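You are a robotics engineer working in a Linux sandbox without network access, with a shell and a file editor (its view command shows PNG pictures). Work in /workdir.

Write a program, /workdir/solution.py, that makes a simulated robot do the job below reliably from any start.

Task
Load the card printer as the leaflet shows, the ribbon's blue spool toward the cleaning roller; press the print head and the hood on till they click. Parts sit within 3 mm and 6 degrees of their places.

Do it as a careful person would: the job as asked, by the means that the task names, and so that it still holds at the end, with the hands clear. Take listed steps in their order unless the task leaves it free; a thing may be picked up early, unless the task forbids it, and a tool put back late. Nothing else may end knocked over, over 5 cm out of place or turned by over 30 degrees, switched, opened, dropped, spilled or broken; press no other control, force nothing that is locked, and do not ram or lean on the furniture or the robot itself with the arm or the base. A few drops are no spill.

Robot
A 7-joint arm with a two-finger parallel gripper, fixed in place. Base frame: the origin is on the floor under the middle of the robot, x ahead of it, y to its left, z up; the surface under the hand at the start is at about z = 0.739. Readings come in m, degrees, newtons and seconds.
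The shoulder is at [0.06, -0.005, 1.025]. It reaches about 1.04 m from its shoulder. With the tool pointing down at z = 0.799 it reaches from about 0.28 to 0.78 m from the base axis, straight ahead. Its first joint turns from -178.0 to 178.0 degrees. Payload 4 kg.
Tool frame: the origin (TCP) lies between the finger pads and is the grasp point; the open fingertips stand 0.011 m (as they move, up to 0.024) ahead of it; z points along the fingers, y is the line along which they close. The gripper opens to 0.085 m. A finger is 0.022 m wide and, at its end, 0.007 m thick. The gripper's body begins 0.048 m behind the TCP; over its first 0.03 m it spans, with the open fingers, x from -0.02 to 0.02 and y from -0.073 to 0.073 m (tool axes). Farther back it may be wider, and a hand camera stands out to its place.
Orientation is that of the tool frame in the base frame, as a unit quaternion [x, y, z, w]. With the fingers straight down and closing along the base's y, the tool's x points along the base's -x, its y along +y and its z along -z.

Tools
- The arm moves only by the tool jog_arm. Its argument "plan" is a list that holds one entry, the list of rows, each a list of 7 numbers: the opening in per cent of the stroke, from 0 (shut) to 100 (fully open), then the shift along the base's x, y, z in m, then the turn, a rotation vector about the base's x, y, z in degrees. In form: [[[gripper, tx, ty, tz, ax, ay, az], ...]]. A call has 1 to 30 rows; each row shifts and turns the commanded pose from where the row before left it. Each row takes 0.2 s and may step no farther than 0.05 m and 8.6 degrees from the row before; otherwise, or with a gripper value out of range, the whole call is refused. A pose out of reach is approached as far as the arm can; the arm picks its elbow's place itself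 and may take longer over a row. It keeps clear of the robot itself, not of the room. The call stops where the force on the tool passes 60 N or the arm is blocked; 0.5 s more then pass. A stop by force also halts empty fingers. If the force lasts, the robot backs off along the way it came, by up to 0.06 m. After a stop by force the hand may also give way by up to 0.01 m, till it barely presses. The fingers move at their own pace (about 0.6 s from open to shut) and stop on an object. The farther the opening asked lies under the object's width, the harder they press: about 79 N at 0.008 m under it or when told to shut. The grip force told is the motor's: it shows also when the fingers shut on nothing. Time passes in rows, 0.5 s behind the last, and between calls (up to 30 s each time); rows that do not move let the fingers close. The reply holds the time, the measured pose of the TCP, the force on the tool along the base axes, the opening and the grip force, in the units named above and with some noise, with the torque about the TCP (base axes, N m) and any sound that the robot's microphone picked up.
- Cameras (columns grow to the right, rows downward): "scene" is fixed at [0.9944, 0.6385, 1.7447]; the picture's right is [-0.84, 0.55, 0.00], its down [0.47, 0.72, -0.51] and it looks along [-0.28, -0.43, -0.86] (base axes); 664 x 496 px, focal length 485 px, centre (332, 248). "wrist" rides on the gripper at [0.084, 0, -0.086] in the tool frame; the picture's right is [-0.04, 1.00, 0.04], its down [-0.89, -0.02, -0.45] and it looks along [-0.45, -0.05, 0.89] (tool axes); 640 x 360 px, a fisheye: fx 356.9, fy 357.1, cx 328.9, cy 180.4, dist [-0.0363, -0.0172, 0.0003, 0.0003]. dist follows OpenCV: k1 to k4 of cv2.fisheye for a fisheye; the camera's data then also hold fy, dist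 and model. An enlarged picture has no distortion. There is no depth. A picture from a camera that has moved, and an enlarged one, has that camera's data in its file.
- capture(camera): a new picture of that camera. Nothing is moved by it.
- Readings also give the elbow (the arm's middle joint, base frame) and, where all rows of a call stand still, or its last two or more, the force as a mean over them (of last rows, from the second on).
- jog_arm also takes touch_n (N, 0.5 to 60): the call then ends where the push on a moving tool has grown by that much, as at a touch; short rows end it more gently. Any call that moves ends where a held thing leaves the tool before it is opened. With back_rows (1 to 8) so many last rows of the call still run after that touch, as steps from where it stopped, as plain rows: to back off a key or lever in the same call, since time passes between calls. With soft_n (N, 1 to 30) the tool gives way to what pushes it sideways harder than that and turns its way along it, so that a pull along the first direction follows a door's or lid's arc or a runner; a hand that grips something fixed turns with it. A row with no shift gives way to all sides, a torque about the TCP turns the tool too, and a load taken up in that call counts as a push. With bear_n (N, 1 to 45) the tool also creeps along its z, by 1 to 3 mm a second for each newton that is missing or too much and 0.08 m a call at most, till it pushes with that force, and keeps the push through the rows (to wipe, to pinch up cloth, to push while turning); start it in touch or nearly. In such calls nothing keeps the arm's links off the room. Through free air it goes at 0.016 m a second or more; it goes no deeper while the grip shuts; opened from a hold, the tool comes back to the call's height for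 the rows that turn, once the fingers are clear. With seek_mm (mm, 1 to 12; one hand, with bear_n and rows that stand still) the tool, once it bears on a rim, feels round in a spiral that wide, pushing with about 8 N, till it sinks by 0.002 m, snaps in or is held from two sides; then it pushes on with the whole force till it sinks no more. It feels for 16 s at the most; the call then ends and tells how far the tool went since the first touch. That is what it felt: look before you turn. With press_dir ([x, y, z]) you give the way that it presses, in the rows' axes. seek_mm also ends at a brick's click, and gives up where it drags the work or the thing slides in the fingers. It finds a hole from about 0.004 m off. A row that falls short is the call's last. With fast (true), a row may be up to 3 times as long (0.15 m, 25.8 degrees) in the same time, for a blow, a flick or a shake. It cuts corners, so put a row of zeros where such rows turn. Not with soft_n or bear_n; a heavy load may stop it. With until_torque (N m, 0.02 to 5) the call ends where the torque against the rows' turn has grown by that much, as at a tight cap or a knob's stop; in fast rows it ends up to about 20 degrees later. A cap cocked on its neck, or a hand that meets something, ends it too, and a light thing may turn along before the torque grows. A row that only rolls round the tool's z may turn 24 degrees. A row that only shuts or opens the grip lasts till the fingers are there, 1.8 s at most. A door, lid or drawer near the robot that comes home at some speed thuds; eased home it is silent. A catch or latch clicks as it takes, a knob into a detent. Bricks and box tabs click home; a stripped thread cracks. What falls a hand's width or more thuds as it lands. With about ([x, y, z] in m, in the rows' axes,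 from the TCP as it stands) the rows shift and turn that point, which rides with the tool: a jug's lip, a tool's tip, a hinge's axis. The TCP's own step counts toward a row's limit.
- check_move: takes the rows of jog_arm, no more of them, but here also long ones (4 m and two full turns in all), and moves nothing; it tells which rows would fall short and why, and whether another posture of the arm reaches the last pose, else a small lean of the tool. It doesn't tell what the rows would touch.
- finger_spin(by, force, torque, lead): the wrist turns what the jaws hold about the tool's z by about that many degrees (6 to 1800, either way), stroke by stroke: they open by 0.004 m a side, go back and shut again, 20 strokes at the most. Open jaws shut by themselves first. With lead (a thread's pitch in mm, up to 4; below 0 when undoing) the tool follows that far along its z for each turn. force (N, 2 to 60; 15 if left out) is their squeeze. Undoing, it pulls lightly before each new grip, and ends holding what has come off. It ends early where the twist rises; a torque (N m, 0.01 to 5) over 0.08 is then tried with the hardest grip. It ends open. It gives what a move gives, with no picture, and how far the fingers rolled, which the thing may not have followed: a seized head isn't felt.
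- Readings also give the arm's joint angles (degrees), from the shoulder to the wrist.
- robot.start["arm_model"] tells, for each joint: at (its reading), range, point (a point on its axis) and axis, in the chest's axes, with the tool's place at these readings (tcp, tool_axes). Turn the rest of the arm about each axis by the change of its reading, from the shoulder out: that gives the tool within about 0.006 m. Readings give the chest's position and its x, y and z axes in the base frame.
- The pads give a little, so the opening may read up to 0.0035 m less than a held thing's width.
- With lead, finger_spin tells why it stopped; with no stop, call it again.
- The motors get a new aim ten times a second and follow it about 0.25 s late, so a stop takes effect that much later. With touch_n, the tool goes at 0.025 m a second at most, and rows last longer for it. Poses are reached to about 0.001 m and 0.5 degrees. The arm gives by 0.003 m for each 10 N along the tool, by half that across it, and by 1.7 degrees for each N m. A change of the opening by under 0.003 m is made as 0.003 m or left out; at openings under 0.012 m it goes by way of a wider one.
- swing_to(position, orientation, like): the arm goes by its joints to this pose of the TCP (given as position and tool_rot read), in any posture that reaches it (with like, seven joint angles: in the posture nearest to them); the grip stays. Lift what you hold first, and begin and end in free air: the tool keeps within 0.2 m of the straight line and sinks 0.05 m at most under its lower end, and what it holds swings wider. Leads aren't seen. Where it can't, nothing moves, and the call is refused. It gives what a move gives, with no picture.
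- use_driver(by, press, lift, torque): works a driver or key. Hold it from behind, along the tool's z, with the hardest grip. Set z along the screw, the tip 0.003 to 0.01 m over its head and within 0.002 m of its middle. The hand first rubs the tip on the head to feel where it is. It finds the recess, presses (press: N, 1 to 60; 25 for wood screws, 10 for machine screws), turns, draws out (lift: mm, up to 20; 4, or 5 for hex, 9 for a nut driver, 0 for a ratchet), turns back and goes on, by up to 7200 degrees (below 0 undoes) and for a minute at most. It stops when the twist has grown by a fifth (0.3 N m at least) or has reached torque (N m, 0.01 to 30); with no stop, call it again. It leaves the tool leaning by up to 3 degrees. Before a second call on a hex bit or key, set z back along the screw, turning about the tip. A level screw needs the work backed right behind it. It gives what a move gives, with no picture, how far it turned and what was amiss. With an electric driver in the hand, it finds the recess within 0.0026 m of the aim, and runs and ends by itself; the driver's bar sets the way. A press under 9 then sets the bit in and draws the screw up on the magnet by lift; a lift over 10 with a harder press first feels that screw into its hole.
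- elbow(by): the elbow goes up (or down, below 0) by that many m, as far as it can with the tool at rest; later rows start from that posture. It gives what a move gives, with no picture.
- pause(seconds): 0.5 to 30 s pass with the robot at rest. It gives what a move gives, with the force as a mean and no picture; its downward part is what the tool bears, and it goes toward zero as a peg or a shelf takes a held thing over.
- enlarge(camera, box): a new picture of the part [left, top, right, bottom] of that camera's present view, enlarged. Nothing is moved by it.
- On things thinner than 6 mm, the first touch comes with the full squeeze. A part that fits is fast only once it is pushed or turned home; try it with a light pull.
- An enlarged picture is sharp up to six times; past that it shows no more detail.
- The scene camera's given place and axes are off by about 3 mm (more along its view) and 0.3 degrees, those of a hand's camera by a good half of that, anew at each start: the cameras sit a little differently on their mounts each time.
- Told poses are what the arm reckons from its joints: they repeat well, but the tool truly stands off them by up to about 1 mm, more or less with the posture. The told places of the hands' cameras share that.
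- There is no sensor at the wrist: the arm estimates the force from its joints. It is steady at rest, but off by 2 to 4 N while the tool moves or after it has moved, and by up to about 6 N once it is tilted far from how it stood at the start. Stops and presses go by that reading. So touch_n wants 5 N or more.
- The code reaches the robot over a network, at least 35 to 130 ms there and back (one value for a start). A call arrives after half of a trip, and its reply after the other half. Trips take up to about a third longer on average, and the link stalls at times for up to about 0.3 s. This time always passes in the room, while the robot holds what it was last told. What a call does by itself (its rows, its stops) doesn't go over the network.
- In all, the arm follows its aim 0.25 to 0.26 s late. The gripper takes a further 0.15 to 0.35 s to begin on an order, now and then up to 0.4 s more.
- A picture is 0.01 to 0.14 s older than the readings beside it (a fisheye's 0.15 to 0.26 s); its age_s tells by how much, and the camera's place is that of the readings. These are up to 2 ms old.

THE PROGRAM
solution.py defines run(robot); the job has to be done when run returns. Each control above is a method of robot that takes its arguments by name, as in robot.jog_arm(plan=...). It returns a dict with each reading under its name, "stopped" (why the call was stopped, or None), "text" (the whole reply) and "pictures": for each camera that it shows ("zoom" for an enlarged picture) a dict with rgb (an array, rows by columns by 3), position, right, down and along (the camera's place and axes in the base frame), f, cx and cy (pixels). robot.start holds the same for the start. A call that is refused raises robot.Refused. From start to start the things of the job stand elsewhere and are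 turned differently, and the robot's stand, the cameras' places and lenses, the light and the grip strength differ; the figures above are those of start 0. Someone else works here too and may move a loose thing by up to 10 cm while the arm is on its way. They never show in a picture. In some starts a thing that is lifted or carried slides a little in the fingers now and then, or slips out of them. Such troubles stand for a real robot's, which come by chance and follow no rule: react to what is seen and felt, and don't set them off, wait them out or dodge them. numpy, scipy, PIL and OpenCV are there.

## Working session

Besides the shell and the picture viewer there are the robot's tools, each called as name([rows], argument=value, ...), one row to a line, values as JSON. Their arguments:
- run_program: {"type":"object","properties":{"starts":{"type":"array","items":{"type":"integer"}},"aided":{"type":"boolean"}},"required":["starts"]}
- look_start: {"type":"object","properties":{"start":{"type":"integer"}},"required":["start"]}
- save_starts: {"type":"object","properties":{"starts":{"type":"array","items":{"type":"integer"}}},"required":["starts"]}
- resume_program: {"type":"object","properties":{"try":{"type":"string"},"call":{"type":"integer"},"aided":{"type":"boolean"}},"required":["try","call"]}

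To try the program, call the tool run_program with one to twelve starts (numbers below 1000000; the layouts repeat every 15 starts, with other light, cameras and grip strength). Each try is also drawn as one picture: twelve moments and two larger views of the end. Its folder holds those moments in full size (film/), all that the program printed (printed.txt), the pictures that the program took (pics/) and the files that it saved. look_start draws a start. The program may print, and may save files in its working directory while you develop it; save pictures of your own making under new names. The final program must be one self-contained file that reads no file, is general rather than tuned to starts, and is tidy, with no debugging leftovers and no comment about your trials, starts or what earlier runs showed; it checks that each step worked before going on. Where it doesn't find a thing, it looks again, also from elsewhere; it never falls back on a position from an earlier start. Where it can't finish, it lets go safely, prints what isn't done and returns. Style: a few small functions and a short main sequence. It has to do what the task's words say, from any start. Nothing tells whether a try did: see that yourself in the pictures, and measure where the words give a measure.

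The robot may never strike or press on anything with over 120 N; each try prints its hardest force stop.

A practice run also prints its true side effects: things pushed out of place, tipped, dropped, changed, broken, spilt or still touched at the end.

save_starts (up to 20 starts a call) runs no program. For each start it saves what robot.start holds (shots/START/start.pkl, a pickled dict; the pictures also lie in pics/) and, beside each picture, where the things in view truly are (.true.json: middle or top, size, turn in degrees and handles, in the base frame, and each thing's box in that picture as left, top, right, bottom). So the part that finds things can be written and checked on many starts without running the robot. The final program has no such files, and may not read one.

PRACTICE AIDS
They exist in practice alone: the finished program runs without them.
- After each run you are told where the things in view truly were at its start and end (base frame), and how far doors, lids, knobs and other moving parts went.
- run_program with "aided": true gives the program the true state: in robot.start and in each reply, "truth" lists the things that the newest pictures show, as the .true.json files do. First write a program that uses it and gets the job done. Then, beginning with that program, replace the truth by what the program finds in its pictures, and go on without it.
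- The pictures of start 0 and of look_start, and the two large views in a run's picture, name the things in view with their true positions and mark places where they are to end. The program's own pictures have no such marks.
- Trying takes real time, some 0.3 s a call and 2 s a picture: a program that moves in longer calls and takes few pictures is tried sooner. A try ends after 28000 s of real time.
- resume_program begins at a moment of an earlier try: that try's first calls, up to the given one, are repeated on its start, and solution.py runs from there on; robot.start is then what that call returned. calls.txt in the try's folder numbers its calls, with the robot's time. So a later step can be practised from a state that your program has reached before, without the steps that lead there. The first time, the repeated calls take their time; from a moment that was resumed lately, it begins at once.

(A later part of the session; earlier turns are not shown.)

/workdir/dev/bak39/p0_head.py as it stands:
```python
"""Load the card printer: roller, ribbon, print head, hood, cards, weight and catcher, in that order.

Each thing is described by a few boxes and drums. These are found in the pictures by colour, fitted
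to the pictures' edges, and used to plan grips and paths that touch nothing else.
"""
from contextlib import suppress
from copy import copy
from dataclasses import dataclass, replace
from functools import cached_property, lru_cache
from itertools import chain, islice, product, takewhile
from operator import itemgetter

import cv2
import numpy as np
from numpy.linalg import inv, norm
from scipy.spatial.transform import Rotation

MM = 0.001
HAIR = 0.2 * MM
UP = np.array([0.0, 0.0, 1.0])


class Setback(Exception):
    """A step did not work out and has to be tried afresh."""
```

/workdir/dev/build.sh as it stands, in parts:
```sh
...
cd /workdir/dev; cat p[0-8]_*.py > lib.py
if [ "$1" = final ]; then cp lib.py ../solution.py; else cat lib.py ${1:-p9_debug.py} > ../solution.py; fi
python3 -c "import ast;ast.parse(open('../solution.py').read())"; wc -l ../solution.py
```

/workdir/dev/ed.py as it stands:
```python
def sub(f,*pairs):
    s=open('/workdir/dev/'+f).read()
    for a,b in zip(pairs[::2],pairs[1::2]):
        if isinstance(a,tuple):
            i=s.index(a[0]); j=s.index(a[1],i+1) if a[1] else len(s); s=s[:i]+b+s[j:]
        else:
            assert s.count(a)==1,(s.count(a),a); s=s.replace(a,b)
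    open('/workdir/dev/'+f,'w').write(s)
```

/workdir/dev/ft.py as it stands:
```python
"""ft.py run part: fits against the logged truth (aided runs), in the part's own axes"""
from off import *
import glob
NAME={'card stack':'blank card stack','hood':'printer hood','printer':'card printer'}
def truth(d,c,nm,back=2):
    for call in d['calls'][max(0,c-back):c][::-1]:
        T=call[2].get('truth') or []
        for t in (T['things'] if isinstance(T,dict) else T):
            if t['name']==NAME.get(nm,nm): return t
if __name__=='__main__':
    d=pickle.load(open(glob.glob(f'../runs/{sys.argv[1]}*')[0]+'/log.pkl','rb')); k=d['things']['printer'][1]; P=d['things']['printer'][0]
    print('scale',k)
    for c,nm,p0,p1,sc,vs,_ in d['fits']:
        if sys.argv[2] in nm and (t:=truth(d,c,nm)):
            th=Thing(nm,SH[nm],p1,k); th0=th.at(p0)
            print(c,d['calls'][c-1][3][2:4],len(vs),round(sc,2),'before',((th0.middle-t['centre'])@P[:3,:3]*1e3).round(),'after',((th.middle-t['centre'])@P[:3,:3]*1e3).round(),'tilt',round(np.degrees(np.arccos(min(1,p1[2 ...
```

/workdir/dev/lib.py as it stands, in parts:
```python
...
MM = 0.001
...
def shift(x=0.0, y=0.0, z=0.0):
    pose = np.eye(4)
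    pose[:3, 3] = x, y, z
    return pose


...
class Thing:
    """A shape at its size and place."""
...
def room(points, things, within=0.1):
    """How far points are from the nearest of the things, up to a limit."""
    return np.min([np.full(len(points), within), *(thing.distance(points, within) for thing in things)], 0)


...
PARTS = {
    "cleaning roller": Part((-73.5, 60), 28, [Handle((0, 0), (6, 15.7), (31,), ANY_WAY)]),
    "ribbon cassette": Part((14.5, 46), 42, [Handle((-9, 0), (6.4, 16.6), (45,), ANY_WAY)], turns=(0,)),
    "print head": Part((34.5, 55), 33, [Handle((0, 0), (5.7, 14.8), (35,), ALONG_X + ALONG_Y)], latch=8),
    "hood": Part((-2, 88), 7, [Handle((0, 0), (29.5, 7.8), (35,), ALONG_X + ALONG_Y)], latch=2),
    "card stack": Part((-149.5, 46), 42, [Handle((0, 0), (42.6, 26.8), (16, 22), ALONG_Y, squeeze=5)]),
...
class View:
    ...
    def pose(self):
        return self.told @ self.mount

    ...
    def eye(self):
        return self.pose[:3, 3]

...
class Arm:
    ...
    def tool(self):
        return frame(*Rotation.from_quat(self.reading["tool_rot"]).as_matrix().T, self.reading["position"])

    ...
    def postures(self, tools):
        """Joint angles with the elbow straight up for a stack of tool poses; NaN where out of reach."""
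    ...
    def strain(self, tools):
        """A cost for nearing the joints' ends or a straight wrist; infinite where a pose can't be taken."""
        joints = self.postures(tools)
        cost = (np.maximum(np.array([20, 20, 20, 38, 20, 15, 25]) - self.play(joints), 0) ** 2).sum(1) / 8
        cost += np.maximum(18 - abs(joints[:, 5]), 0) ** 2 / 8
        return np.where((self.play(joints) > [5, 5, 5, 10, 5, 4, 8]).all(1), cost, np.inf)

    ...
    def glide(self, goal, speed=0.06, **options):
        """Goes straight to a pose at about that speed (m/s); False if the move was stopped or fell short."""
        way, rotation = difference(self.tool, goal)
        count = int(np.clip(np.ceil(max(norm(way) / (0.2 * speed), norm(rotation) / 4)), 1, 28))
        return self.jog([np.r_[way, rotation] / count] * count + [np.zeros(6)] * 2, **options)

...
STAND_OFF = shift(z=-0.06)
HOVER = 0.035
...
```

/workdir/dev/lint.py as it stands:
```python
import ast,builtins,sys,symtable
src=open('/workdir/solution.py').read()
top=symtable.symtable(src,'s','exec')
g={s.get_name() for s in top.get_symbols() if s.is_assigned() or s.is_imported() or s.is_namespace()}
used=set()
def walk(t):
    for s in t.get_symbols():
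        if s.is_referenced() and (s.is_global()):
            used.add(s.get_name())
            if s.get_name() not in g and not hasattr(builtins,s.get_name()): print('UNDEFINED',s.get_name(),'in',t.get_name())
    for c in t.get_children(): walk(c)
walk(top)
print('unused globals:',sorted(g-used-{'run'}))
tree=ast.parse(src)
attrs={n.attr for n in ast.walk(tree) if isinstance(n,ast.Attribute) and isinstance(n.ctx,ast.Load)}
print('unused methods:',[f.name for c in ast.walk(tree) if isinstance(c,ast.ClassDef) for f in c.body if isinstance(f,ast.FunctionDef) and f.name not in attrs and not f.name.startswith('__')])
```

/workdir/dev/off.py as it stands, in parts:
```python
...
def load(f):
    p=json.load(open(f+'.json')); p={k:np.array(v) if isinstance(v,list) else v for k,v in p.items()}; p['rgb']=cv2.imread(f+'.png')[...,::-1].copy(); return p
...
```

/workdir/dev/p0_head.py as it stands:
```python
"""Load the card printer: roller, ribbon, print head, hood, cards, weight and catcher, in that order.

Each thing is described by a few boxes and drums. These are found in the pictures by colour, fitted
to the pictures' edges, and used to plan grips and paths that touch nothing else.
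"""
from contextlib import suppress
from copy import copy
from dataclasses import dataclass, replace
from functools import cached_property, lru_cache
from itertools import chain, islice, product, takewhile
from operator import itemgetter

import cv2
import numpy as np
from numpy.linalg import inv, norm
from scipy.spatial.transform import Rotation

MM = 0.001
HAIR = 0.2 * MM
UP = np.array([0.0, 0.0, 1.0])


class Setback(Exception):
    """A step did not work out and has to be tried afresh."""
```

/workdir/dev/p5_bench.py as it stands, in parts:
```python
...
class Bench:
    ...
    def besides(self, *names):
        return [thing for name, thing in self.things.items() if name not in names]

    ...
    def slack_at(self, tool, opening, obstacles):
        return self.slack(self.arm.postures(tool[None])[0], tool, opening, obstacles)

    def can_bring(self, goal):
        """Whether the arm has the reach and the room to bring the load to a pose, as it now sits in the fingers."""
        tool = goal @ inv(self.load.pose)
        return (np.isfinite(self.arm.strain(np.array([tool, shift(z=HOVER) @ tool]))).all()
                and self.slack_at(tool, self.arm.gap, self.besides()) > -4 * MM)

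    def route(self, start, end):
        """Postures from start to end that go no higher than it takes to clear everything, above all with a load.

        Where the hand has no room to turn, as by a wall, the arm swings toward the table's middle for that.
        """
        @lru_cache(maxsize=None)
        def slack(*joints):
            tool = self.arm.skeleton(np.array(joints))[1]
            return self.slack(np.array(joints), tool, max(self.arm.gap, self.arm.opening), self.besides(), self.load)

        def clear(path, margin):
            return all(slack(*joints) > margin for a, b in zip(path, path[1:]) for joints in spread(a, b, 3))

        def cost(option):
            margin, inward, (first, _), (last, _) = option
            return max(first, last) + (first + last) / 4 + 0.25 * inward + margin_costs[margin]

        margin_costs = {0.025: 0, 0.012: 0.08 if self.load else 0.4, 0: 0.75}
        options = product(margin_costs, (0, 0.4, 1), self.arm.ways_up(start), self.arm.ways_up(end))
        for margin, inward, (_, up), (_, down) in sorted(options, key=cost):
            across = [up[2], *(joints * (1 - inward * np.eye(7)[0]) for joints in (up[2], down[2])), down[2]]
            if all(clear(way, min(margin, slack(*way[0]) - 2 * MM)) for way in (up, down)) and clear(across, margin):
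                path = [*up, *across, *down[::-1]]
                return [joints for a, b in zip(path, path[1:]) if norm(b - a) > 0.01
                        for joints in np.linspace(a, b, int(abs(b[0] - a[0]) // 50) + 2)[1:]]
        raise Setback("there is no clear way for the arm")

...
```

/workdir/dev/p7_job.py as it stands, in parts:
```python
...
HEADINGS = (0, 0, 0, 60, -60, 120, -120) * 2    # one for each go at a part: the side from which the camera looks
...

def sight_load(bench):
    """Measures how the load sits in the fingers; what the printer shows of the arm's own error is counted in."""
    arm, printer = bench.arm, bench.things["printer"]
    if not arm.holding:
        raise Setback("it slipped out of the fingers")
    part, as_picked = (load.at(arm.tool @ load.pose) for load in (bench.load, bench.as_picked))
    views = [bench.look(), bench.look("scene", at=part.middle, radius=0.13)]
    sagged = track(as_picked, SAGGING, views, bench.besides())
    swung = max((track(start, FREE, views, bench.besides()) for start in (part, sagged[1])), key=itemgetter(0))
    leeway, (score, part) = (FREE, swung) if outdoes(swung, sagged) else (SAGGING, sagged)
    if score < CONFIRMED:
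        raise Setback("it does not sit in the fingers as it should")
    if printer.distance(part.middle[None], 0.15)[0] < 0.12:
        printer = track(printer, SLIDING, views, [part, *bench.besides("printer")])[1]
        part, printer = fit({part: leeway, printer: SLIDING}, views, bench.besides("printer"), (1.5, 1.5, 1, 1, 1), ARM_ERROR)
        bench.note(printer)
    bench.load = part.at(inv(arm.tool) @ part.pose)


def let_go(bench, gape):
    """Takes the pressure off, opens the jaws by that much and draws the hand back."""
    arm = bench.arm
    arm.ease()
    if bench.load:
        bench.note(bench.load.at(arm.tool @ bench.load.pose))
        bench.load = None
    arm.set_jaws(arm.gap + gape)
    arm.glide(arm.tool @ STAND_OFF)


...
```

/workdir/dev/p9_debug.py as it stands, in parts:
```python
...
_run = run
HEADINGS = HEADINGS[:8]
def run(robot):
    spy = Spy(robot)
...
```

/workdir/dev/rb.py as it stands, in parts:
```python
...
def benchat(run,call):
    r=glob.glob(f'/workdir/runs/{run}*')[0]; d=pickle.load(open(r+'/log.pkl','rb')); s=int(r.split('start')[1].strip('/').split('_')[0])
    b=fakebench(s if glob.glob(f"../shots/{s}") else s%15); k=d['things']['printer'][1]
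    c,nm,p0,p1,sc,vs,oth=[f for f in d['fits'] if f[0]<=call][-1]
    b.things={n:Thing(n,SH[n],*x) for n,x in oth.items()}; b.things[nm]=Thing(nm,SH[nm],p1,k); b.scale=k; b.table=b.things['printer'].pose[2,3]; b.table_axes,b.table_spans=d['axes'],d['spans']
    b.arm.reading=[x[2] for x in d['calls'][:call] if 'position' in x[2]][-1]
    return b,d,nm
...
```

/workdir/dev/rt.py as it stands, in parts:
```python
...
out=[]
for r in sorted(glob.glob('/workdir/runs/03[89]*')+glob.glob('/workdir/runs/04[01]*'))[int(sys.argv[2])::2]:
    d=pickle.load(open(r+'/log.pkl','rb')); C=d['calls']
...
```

```bash
cd /workdir/dev; export OMP_NUM_THREADS=1; python3 tr.py 042_start86 | grep -v "fit printer" | tail -42 | cut -c1-170; python3 tr.py 042_start86 298 310 | cut -c1-150; python3 - <<'EOF'
from sl import *
d=pickle.load(open('/workdir/runs/042_start86/log.pkl','rb'))
for c in (303,304,305,306): t=d['calls'][c-1][2]; print(c,t.get('joint angles'),np.round(d['calls'][c-1][1].get('like',0)),[l for l in t['text'].split('\n') if 'leant' in l])
EOF
```

```text
   44 PLAN cleaning roller w11 c12 tilt 5>5 goal [0.63 0.29 0.79]
70 glide<lower [0.2 -0.6 -36.3] g0 [624.7 293.7 864.7] F[-0.4 0.1 2.3] gap11.9/73 stopped in row 7: the force on the tool changed by as much a
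   89 PLAN ribbon cassette w12 c32 tilt 55>55 goal [0.28 0.68 0.73]
102 swing_to<swing<travel   REFUSED it found no way there; nothing moved
   fit ribbon cassette [28, 29] 0.47 [0.8 -0.7 -9.1] [0.0 -0.0 -0.4]
   118 PLAN ribbon cassette w31 c18 tilt 5>5 goal [0.63 0.38 0.77]
   fit ribbon cassette [33] 0.45 [-0.3 0.0 0.0] [-0.0 0.0 0.0]
   154 PLAN print head w28 c26 tilt 18>70 goal [ 0.6 -0.14 0.73]
   fit print head [45, 46] 0.46 [-0.0 -0.1 -0.1] [0.0 -0.0 0.3]
   fit print head [45, 46] 0.47 [-0.2 -0.5 -0.8] [0.2 0.4 -0.4]
   fit print head [45, 46] 0.47 [-0.2 -0.4 -0.6] [0.2 0.4 -0.7]
171 glide<set_down [0.6 0.3 -21.4] g16 [601.1 -121.4 781.1] F[0.2 2.0 2.2] gap28.1/74 stopped in row 10: the force on the tool changed by as much 
   179 PLAN print head w28 c20 tilt 5>5 goal [0.63 0.4 0.78]
192 glide<rise [0.0 0.0 35.0] g16 [600.7 -140.3 822.5] F[0.3 0.5 0.1] gap15.5/0 stopped in row 10: the held thing left the tool; the command
   fit print head [51, 52] 0.01 [-3.1 -1.1 -4.0] [3.0 0.8 0.4]
   208 PLAN print head w28 c23 tilt 2>0 goal [ 0.66 -0.17 0.74]
227 glide<set_down [0.2 0.7 -21.3] g16 [660.1 -120.8 756.3] F[0.7 0.6 2.4] gap28.1/74 stopped in row 9: the force on the tool changed by as much a
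   240 PLAN print head w28 c37 tilt 50>40 goal [ 0.6 -0.14 0.73]
257 glide<set_down [-0.2 -0.5 -20.9] g16 [608.5 -125.6 791.1] F[1.4 2.0 3.5] gap28.1/74 stopped in row 8: the force on the tool changed by as much a
   268 PLAN print head w28 c20 tilt 5>5 goal [0.63 0.4 0.78]
283 swing_to<swing<travel  [624.6 -87.5 834.9] F[0.9 5.6 2.3] gap15.5/0 the held thing left the tool; the commanded pose is now the 
   fit print head [74, 75] 0.05 [3.6 1.6 1.3] [-7.4 3.7 -1.5]
   295 PLAN print head w28 c34 tilt 38>50 goal [ 0.6 -0.14 0.73]
   fit print head [78] 0.00 [1.2 1.3 -0.0] [0.0 -0.0 0.3]
   fit print head [79, 80] 0.00 [0.1 1.2 -0.0] [-0.0 -0.0 1.2]
   315 PLAN print head w28 c26 tilt 18>70 goal [ 0.68 -0.14 0.73]
327 swing_to<swing<travel  [713.9 -109.2 851.1] F[0.1 -0.2 1.6] gap15.5/0 the held thing left the tool; the commanded pose is now the 
   fit print head [85, 86] 0.00 [-0.5 -0.0 0.2] [0.8 -1.1 -1.0]
   357 PLAN print head w28 c32 tilt 43>45 goal [ 0.64 -0.08 0.73]
369 swing_to<swing<travel   REFUSED it found no way there; nothing moved
370 swing_to<swing<<genexpr>   REFUSED it found no way there; nothing moved
371 swing_to<swing<<genexpr>   REFUSED it found no way there; nothing moved
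   fit print head [97, 98] 0.47 [-0.2 0.0 -0.4] [-0.1 -0.0 0.0]
382 glide<set_down [-0.0 -0.6 -21.8] g16 [640.5 -64.7 789.1] F[1.8 1.6 4.1] gap28.1/73 stopped in row 10: the force on the tool changed by as much 
298 swing_to<swing<travel  [656.7 -34.1 803.6] F[1.8 1.2 2.2] gap49.5/0 
299 settle<travel [0.0 0.0 0.0] g50 [656.7 -34.0 803.6] F[1.8 1.2 2.1] gap49.5/0 
   fit print head [78] 0.00 [1.2 1.3 -0.0] [0.0 -0.0 0.3]
301 settle<recover [0.0 0.0 0.0] g50 [656.7 -33.9 803.5] F[1.8 1.2 2.1] gap49.5/0 
302 ease<let_go [-0.1 -0.3 0.2] g50 [656.7 -34.0 803.5] F[1.8 1.1 2.0] gap49.5/0 
303 settle<set_jaws [0.0 0.0 0.0] g57 [656.7 -34.0 803.5] F[1.8 1.2 2.1] gap57.8/0 
304 glide<let_go [18.0 32.4 47.2] g57 [675.2 -1.6 851.4] F[2.0 1.8 2.4] gap57.8/0 
305 swing_to<swing<travel  [624.9 0.6 902.1] F[2.1 1.8 2.2] gap57.8/0 
306 swing_to<swing<travel  [622.6 -63.7 973.0] F[1.7 2.2 1.3] gap57.8/0 
307 swing_to<swing<travel  [649.4 -68.2 922.4] F[1.8 1.5 2.1] gap57.8/0 
308 settle<travel [0.0 0.0 0.0] g57 [649.3 -67.8 923.3] F[2.0 1.3 1.9] gap57.8/0 
   fit print head [79, 80] 0.00 [0.1 1.2 -0.0] [-0.0 -0.0 1.2]
   fit print head [79, 80] 0.74 [0.0 0.0 0.0] [0.0 -0.0 0.0]
303 [11.8, 73.4, 3.8, 34.6, 25.3, 97.2, -131.3] 0 []
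304 [13.6, 78.7, 5.1, 13.4, 25.1, 112.3, -125.8] 0 ['the upper arm leant on something, up to 9 N']
305 [14.6, 62.4, 1.4, 41.1, 26.4, 102.8, -132.7] [  14.   62.    0.   41.   28.  103. -133.] ['the upper arm leant on something, up to 8 N']
306 [4.5, 51.8, 0.9, 44.3, 19.7, 100.4, -134.1] [   4.   52.    0.   45.   20.  100. -135.] []
```

```bash
cd /workdir/dev; export OMP_NUM_THREADS=1; python3 - <<'EOF'
from ed import sub
sub('p5_bench.py',('    def can_bring','    def route'),'''    def admits(self, tool, margin=0.0):
        """Whether the arm has the reach and the room for a pose."""
        return np.isfinite(self.arm.strain(tool[None])[0]) and self.slack_at(tool, self.arm.gap, self.besides()) > margin

    def can_bring(self, goal):
        """Whether the load can be brought to a pose, as it now sits in the fingers."""
        return all(self.admits(shift(z=height) @ goal @ inv(self.load.pose), -4 * MM) for height in (0, HOVER))

''')
sub('p7_job.py','''opens the jaws by that much and draws the hand back."""''','''opens the jaws by that much and draws the hand back as far as there is room."""''',
'''    arm.glide(arm.tool @ STAND_OFF)
''','''    retreats = arm.tool @ np.linspace(STAND_OFF, np.eye(4), 5)
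    arm.glide(next(filter(bench.admits, retreats), retreats[0]))
''')
sub('p9_debug.py','HEADINGS = HEADINGS[:8]\n','')
EOF
./build.sh; python3 lint.py; cat > lg.py <<'EOF'
from rb import *
from collections import Counter
N=Counter()
for r in sorted(glob.glob('/workdir/runs/03[89]*')+glob.glob('/workdir/runs/04[012]*'))[int(sys.argv[1])::2]:
    d=pickle.load(open(r+'/log.pkl','rb')); C=d['calls']
    for c in range(1,len(C)):
        if C[c][3][:3]==['jog','glide','let_go']:
            b,_,nm=benchat(r[-11:],c); k=b.scale
            f=[f for f in d['fits'] if f[0]<=c and f[1] in PARTS][-1]
            if 'sight_load' in C[f[0]-1][3]: b.things[f[1]]=Thing(f[1],SH[f[1]],b.arm.tool@inv(d['views'][f[5][0]][1])@f[3],k)
            R=b.arm.tool@np.linspace(STAND_OFF,np.eye(4),5); ok=[bool(b.admits(T)) for T in R]; N[ok.index(True) if any(ok) else -1]+=1
            if not ok[0]: print(r[-11:],c+1,C[c][3][3],f[1],ok,[round(b.slack_at(T,b.arm.gap,b.besides())*1e3) if np.isfinite(b.arm.postures(T[None])).all() else None for T in R])
print(N)
EOF
python3 lg.py 0 & python3 lg.py 1; wait
```

```text
1617 ../solution.py
unused globals: ['json', 'time']
unused methods: []
040_start69 188 recover print head [False, False, False, False, True] [12, 10, 9, 9, 8]
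042_start86 196 recover print head [False, False, True, True, True] [-2, 0, 1, 2, 4]
042_start86 304 recover print head [False, True, True, True, True] [-4, 4, 9, 11, 13]
Counter({0: 134, 4: 1, 2: 1, 1: 1})
041_start76 154 set_down print head [False, False, False, False, True] [-6, -7, -7, -4, 0]
Counter({0: 148, 4: 1})
```

```bash
cd /workdir/dev; export OMP_NUM_THREADS=1; python3 tr.py 041_start76 131 156 | cut -c1-140; python3 - <<'EOF'
from rb import *
c=153; b,d,nm=benchat('041_start76',c); f=[f for f in d['fits'] if f[0]<=c and f[1] in PARTS][-1]
b.things[f[1]]=Thing(f[1],SH[f[1]],b.arm.tool@inv(d['views'][f[5][0]][1])@f[3],b.scale)
R=b.arm.tool@np.linspace(STAND_OFF,np.eye(4),5)
for n,t in b.things.items():
    s=[round(b.slack_at(T,b.arm.gap,[t])*1e3) for T in R]
    if min(s)<5: print(n,s)
print(b.arm.postures(R).round(),d['calls'][c][2]['joint angles'])
EOF
```

```text
131 swing_to<swing<travel  [682.2 -203.8 943.8] F[-0.9 0.0 0.0] gap50.0/0 
132 swing_to<swing<travel  [721.8 -213.1 1046.4] F[-0.9 0.4 -1.4] gap50.0/0 
133 swing_to<swing<travel  [641.2 -381.7 1045.5] F[-0.4 0.4 0.0] gap50.0/0 
134 swing_to<swing<travel  [628.4 -372.7 877.1] F[0.1 1.0 0.8] gap50.0/0 
135 swing_to<swing<travel  [627.9 -373.7 827.1] F[-1.5 0.4 -0.1] gap50.0/0 
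136 settle<travel [0.0 0.0 0.0] g50 [628.2 -373.8 827.5] F[-1.1 0.4 0.1] gap50.0/0 
   fit print head [43] 0.75 [1.0 0.6 -0.0] [0.0 0.0 0.1]
138 glide<pick [11.5 5.9 -58.7] g50 [639.2 -368.1 768.3] F[0.4 0.0 -0.1] gap50.0/0 
   fit print head [44] 0.70 [0.0 -0.2 -0.0] [-0.0 0.0 -0.1]
140 glide<pick [0.5 0.0 0.5] g50 [639.3 -368.1 768.6] F[-0.2 0.2 -0.3] gap50.0/0 
141 settle<set_jaws [0.0 0.0 0.0] g16 [639.4 -368.2 768.6] F[0.1 0.2 -0.2] gap27.9/55 
142 glide<rise [0.0 0.0 35.0] g16 [639.7 -367.9 804.3] F[0.4 0.3 -2.0] gap27.9/54 
143 swing_to<swing<travel  [640.3 -366.8 853.9] F[-0.5 0.7 -1.2] gap27.9/54 
144 swing_to<swing<travel  [644.5 -370.4 877.9] F[-0.5 0.7 -2.2] gap27.9/55 
145 swing_to<swing<travel  [469.5 -361.6 875.6] F[-1.4 0.0 -1.0] gap27.9/55 
146 swing_to<swing<travel  [469.4 -363.6 825.4] F[-2.1 -0.2 0.5] gap27.9/55 
147 settle<travel [0.0 0.0 0.0] g16 [469.5 -362.8 825.2] F[-1.7 -0.6 0.0] gap27.9/55 
   fit print head [45, 46] 0.47 [-0.0 0.0 0.0] [0.0 0.0 0.0]
   fit print head [45, 46] 0.50 [0.1 0.8 0.4] [1.0 0.5 -0.6]
   fit print head [45, 46] 0.50 [0.1 0.8 0.4] [1.0 0.4 -0.6]
   149 SIGHT in hand [ 0.21 0.33 -0.83] [-0.84 -0.64 -0.69] printer [0. 0.] 0.00
150 glide<set_down [-0.8 -1.2 -17.5] g16 [468.8 -364.1 808.9] F[-1.1 0.2 -0.3] gap27.9/55 
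151 glide<set_down [-0.1 0.1 -22.7] g16 [468.8 -364.1 791.2] F[-1.2 -0.3 2.4] gap27.9/55 stopped in row 9: the force on the tool changed by 
152 ease<let_go [0.0 0.0 0.0] g16 [468.9 -364.1 791.2] F[-1.1 -0.3 2.2] gap27.9/55 
153 settle<set_jaws [0.0 0.0 0.0] g50 [468.9 -364.1 791.2] F[-1.0 -0.4 2.8] gap50.0/0 
154 glide<let_go [28.9 50.7 13.9] g50 [498.1 -313.8 804.8] F[-1.0 -0.3 2.0] gap50.0/0 
155 swing_to<swing<travel  [521.4 -315.5 863.5] F[-2.2 -0.5 0.3] gap50.0/0 
156 swing_to<swing<travel  [431.6 -349.3 962.5] F[0.3 0.1 0.4] gap50.0/0 
printer [-6, -7, -7, -4, 7]
head rest [4, 1, 0, 1, 0]
print head [21, 17, 14, 8, 1]
[[  -5.   75.    0.   69.   62.   93. -149.]
 [  -6.   75.    0.   71.   63.   91. -150.]
 [  -8.   75.    0.   72.   64.   90. -150.]
 [  -9.   75.    0.   73.   66.   89. -151.]
 [ -10.   75.    0.   74.   67.   88. -152.]] [-5.2, 75.3, 0.0, 69.1, 62.4, 92.8, -148.6]
```

run_program(starts=[86,89,91,99,100,101], aided=true)

```text
start 86: the program ran to its end; ended at 884 s after 409 calls; force stops 0; side effects: none; picture: runs/043_start86/film.png
truly, at the start (base frame, m): cleaning roller middle [0.771, -0.027, 0.753], turned 82.0 degrees; ribbon cassette middle [0.674, 0.763, 0.761], turned -35.0 degrees; blank card stack middle [0.76, 0.033, 0.748], turned 6.0 degrees; card weight middle [0.55, 0.604, 0.743], turned -132.0 degrees; card catcher middle [0.489, 0.13, 0.747], turned 111.0 degrees; print head middle [0.6, -0.138, 0.739], turned -1.0 degrees; printer hood middle [0.384, 0.549, 0.757], turned -151.0 degrees; card printer leaflet middle [0.312, 0.181, 0.873], turned 93.0 degrees
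truly, at the end (base frame, m): card weight middle [0.625, 0.223, 0.822], turned 89.0 degrees; card catcher middle [0.63, 0.506, 0.762], turned 89.0 degrees; printer hood middle [0.627, 0.36, 0.84], turned 89.0 degrees; card printer middle [0.627, 0.362, 0.775], turned 89.0 degrees
print head: the arm was stopped on its way: the held thing left the tool; the commanded pose is now the measured one
The printer is loaded.
AUDIT roller 1,0,0/0,0 ssette 0,-1,-1/0,0  stack 1,0,-1/0,0 weight 2,0,0/0,0 atcher 1,0,0/0,0 t head 1,-1,0/0,1 hood 0,0,0/0,0 leaflet 8/-13 leant [] seeks [] maxF 38

start 89: the program ran to its end; ended at 668 s after 317 calls; force stops 0; side effects: none; picture: runs/043_start89/film.png
truly, at the start (base frame, m): cleaning roller middle [0.398, -0.237, 0.76], turned 110.0 degrees; ribbon cassette middle [0.488, 0.585, 0.768], turned -17.0 degrees; blank card stack middle [0.777, -0.052, 0.754], turned -105.0 degrees; card weight middle [0.619, -0.289, 0.749], turned 79.0 degrees; card catcher middle [0.59, 0.472, 0.753], turned -150.0 degrees; print head middle [0.477, -0.018, 0.744], turned -10.0 degrees; printer hood middle [0.371, 0.426, 0.764], turned -173.0 degrees; print head rest middle [0.518, -0.231, 0.744], turned 59.0 degrees; card printer leaflet middle [0.321, 0.011, 0.859], turned 96.0 degrees
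truly, at the end (base frame, m): blank card stack middle [0.784, 0.128, 0.801], turned 151.0 degrees; card weight middle [0.784, 0.129, 0.834], turned 150.0 degrees; card catcher middle [0.518, 0.281, 0.769], turned -30.0 degrees; printer hood middle [0.654, 0.203, 0.854], turned 150.0 degrees; card printer middle [0.652, 0.204, 0.783], turned 150.0 degrees
The printer is loaded.
AUDIT roller -1,0,0/0,0 ssette -1,0,0/0,0  stack -1,0,0/1,0 weight 0,-1,0/0,0 atcher 0,0,0/0,0 t head -1,0,0/0,0 hood 0,0,0/0,0 leaflet 1/-2 leant [] seeks [] maxF 37

start 91: the program ran to its end; ended at 802 s after 376 calls; force stops 0; side effects: none; picture: runs/043_start91/film.png
truly, at the start (base frame, m): cleaning roller middle [0.763, -0.152, 0.766], turned -63.0 degrees; ribbon cassette middle [0.587, 0.497, 0.773], turned -48.0 degrees; blank card stack middle [0.605, -0.142, 0.76], turned 16.0 degrees; card weight middle [0.544, 0.103, 0.755], turned 154.0 degrees; card catcher middle [0.831, 0.33, 0.759], turned 108.0 degrees; print head middle [0.66, -0.357, 0.751], turned 28.0 degrees; printer hood middle [0.5, 0.287, 0.77], turned -113.0 degrees; card printer leaflet middle [0.366, -0.049, 0.866], turned 91.0 degrees; print head rest middle [0.579, -0.247, 0.751], turned 48.0 degrees; card printer middle [0.705, 0.149, 0.787], turned 96.0 degrees
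truly, at the end (base frame, m): blank card stack middle [0.719, 0.01, 0.803], turned 96.0 degrees; card weight middle [0.72, 0.01, 0.834], turned 96.0 degrees; card catcher middle [0.69, 0.29, 0.774], turned 96.0 degrees; printer hood middle [0.705, 0.147, 0.852], turned -84.0 degrees; card printer middle [0.705, 0.149, 0.787], turned 96.0 degrees
ribbon cassette: the arm was stopped on its way: the held thing left the tool; the commanded pose is now the measured one
The printer is loaded.
AUDIT roller 0,0,0/0,0 ssette 0,0,-1/0,0  stack 0,1,-1/0,0 weight 0,0,0/0,0 atcher -1,0,0/0,0 t head 0,0,1/0,0 hood 0,0,0/0,0 leaflet 0/-1 leant [] seeks [367] maxF 20

start 99: the program ran to its end; ended at 725 s after 335 calls; force stops 0; side effects: none; picture: runs/043_start99/film.png
truly, at the start (base frame, m): cleaning roller middle [0.663, 0.292, 0.768], turned 86.0 degrees; ribbon cassette middle [0.89, -0.319, 0.776], turned 112.0 degrees; blank card stack middle [0.476, -0.302, 0.763], turned -28.0 degrees; card weight middle [0.574, 0.355, 0.758], turned -156.0 degrees; card catcher middle [0.657, 0.112, 0.762], turned -156.0 degrees; print head middle [0.441, 0.053, 0.753], turned 178.0 degrees; printer hood middle [0.455, -0.568, 0.772], turned 46.0 degrees; card printer middle [0.64, -0.175, 0.79], turned -93.0 degrees
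truly, at the end (base frame, m): blank card stack middle [0.65, -0.033, 0.806], turned 86.0 degrees; card weight middle [0.65, -0.033, 0.838], turned 86.0 degrees; card catcher middle [0.629, -0.32, 0.777], turned 85.0 degrees; printer hood middle [0.64, -0.173, 0.856], turned 86.0 degrees; card printer middle [0.64, -0.175, 0.79], turned -94.0 degrees
The printer is loaded.
AUDIT roller 0,0,0/0,0 ssette 0,0,0/0,0  stack 1,0,0/0,0 weight 1,0,0/0,0 atcher 0,-1,0/-1,0 t head 0,0,4/0,0 hood 0,0,0/0,0 leaflet 3/-4 leant [] seeks [326] maxF 34

start 100: the program ran to its end; ended at 1280 s after 564 calls; force stops 0; side effects: none; picture: runs/043_start100/film.png
truly, at the start (base frame, m): cleaning roller middle [0.516, 0.036, 0.76], turned -121.0 degrees; ribbon cassette middle [0.72, 0.75, 0.769], turned 80.0 degrees; blank card stack middle [0.643, -0.138, 0.754], turned 144.0 degrees; card weight middle [0.708, 0.594, 0.749], turned -132.0 degrees; card catcher middle [0.507, 0.236, 0.753], turned 60.0 degrees; print head middle [0.418, -0.12, 0.744], turned 10.0 degrees; printer hood middle [0.419, 0.532, 0.764], turned -109.0 degrees; card printer leaflet middle [0.346, 0.174, 0.862], turned 86.0 degrees
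truly, at the end (base frame, m): card weight middle [0.632, 0.13, 0.835], turned -116.0 degrees; card catcher middle [0.766, 0.408, 0.77], turned 64.0 degrees; printer hood middle [0.698, 0.265, 0.855], turned -115.0 degrees; card printer middle [0.699, 0.267, 0.783], turned 64.0 degrees; card printer leaflet middle [0.346, 0.174, 0.862], turned 86.0 degrees
card catcher: it sits too far askew in the fingers to be seated
card catcher: it sits too far askew in the fingers to be seated
The printer is loaded.
AUDIT roller 0,0,1/0,0 ssette 0,1,1/0,0  stack 0,-1,0/0,0 weight 0,0,0/0,0 atcher 0,2,1/0,0 t head -1,0,0/0,0 hood 0,0,1/1,0 leaflet 5/-8 leant [] seeks [425] maxF 39

start 101: the program ran to its end; ended at 729 s after 337 calls; force stops 0; side effects: none; picture: runs/043_start101/film.png
truly, at the start (base frame, m): cleaning roller middle [0.771, -0.027, 0.753], turned 82.0 degrees; ribbon cassette middle [0.673, 0.763, 0.761], turned -35.0 degrees; blank card stack middle [0.76, 0.034, 0.748], turned 6.0 degrees; card weight middle [0.549, 0.604, 0.743], turned -132.0 degrees; card catcher middle [0.489, 0.13, 0.747], turned 111.0 degrees; print head middle [0.601, -0.137, 0.739], turned -1.0 degrees; printer hood middle [0.384, 0.549, 0.757], turned -151.0 degrees; card printer leaflet middle [0.312, 0.181, 0.873], turned 93.0 degrees; print head rest middle [0.511, 0.01, 0.753], turned 74.0 degrees; card printer middle [0.627, 0.363, 0.775], turned 89.0 degrees
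truly, at the end (base frame, m): card weight middle [0.624, 0.222, 0.822], turned 89.0 degrees; card catcher middle [0.631, 0.506, 0.762], turned 89.0 degrees; printer hood middle [0.627, 0.361, 0.84], turned 89.0 degrees; card printer middle [0.627, 0.363, 0.775], turned 89.0 degrees
The printer is loaded.
AUDIT roller 0,0,0/0,0 ssette -1,-1,-1/0,0  stack 0,0,-1/0,0 weight -1,1,0/0,0 atcher 0,-2,0/0,0 t head 0,0,0/0,0 hood 0,0,0/0,0 leaflet 2/-3 leant [] seeks [] maxF 16
```

```bash
cd /workdir/dev; export OMP_NUM_THREADS=1; cat > hz.py <<'EOF'
from sl import *
r=glob.glob(f'/workdir/runs/{sys.argv[1]}*')[0]; d=pickle.load(open(r+'/log.pkl','rb')); k=d['things']['printer'][1]; nm=sys.argv[2]; last=None
for c,call in enumerate(d['calls'],1):
    t=truth(d,c,nm,1); P=truth(d,c,'printer',200)
    if t and P:
        z=(t['foot_top_z'][0]-P['foot_top_z'][0])*1e3-PARTS[nm].seat[1]*k; rep=call[2]
        if -5<z<20 and (t!=last or 'heard' in rep or 'press' in call[3] or 'ease' in call[3]): print(c,call[3][1:3],f'z {z:.0f}',t['centre'],t['tilt'],np.round(np.array(rep.get('position',0))*1e3,1),rep.get('wrist_force'),rep.get('heard',''))
        last=t
EOF
python3 hz.py 043_start99 'print head'; echo; python3 hz.py 040_start87 'print head' | tail -7; python3 tr.py 043_start99 | grep -i "plan print"
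```

```text
179 ['glide', 'lower'] z 0 [0.638, -0.208, 0.824] 1 [ 637.7 -222.8  858.9] [2.9, 0.5, -7.9] snap
180 ['ease', 'goes_home'] z 3 [0.638, -0.208, 0.826] 0 [ 637.8 -223.   860.8] [0.6, 0.6, -8.6] 
181 ['ease', 'let_go'] z 4 [0.639, -0.208, 0.827] 0 [ 638.7 -222.9  862. ] [-0.4, 0.9, -11.1] 
213 ['glide', 'press'] z 4 [0.639, -0.208, 0.827] 0 [ 641.  -171.8  888.1] [-2.6, 1.7, 13.5] 
214 ['glide', 'press'] z 4 [0.639, -0.208, 0.827] 0 [ 641.1 -171.7  888. ] [-2.3, 1.0, 17.5] 
215 ['glide', 'press'] z 4 [0.639, -0.208, 0.827] 0 [ 641.2 -171.7  888. ] [-0.9, 1.2, 21.0] 
216 ['glide', 'press'] z 4 [0.639, -0.208, 0.827] 0 [ 641.2 -171.7  888. ] [-2.5, 1.5, 25.1] 
217 ['glide', 'press'] z 4 [0.639, -0.208, 0.827] 0 [ 641.1 -171.6  887.8] [-3.0, 1.3, 28.7] 
218 ['glide', 'press'] z 4 [0.639, -0.208, 0.827] 0 [ 641.  -171.5  887.6] [-4.4, 1.6, 31.7] 
219 ['glide', 'press'] z 4 [0.639, -0.208, 0.827] 0 [ 640.6 -171.5  887. ] [-2.2, 0.8, 33.8] snap
220 ['ease', 'goes_home'] z 4 [0.639, -0.208, 0.827] 0 [ 640.6 -171.5  887. ] [-0.2, 1.2, 1.8] 
221 ['ease', 'let_go'] z 4 [0.639, -0.208, 0.827] 0 [ 640.7 -171.5  887. ] [0.2, 1.1, 0.6] 
252 ['ease', 'goes_home'] z 4 [0.639, -0.208, 0.827] 0 [649.  -31.8 824.7] [0.6, 0.7, -1.8] 
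253 ['ease', 'let_go'] z 4 [0.639, -0.208, 0.827] 0 [649.1 -31.9 825.1] [0.7, 0.7, -1.9] 
289 ['ease', 'goes_home'] z 4 [0.639, -0.208, 0.827] 0 [649.3 -33.2 856.8] [0.1, 0.0, 0.8] 
290 ['ease', 'let_go'] z 4 [0.639, -0.208, 0.827] 0 [649.3 -33.2 856.8] [0.3, -0.1, 0.4] 
322 ['glide', 'press'] z 4 [0.639, -0.208, 0.827] 0 [ 633.  -320.4  802.3] [-1.3, 1.0, 7.4] 
323 ['glide', 'press'] z 4 [0.639, -0.208, 0.827] 0 [ 633.  -320.5  802.4] [-0.8, 1.4, 11.4] 
324 ['glide', 'press'] z 4 [0.639, -0.208, 0.827] 0 [ 633.  -320.2  802.5] [0.6, -2.2, 12.0] 
325 ['ease', 'goes_home'] z 4 [0.639, -0.208, 0.827] 0 [ 632.9 -319.9  802.5] [2.2, -0.3, 0.9] 
326 ['feel_round', 'lower'] z 4 [0.638, -0.208, 0.827] 0 [ 630.5 -319.6  802.4] [5.2, -9.1, 5.6] 
328 ['ease', 'goes_home'] z 4 [0.638, -0.208, 0.827] 0 [ 630.3 -319.5  802.4] [1.4, -0.4, -0.9] 
329 ['ease', 'let_go'] z 4 [0.638, -0.208, 0.827] 0 [ 630.3 -319.5  802.4] [1.3, -0.4, -1.0] 

302 ['ease', 'let_go'] z 1 [0.607, -0.158, 0.827] 0 [621.4  12.5 867.1] [-0.6, -1.5, -0.3] 
324 ['swing', 'travel'] z 1 [0.607, -0.158, 0.827] 0 [ 605.9 -277.6  877.2] [-0.6, -1.3, -2.4] thud
326 ['ease', 'let_go'] z 1 [0.607, -0.158, 0.827] 0 [ 607.4 -276.4  876.1] [-1.1, -1.9, 0.1] 
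362 ['ease', 'let_go'] z 1 [0.607, -0.158, 0.827] 0 [ 439.  -384.4  800.2] [-1.5, -3.7, 2.4] 
384 ['ease', 'let_go'] z 1 [0.607, -0.158, 0.827] 0 [ 437.  -386.4  817.6] [0.5, -1.3, 0.9] 
417 ['ease', 'goes_home'] z 1 [0.607, -0.158, 0.827] 0 [ 598.4 -272.8  801.8] [0.5, -0.8, 0.8] 
418 ['ease', 'let_go'] z 1 [0.607, -0.158, 0.827] 0 [ 598.4 -272.8  801.8] [0.5, -0.7, 0.4] 
   133 PLAN print head w28 c21 tilt 3>5 goal [0.44 0.19 0.75]
   155 PLAN print head w28 c43 tilt 55>35 goal [ 0.64 -0.21 0.8 ]
```

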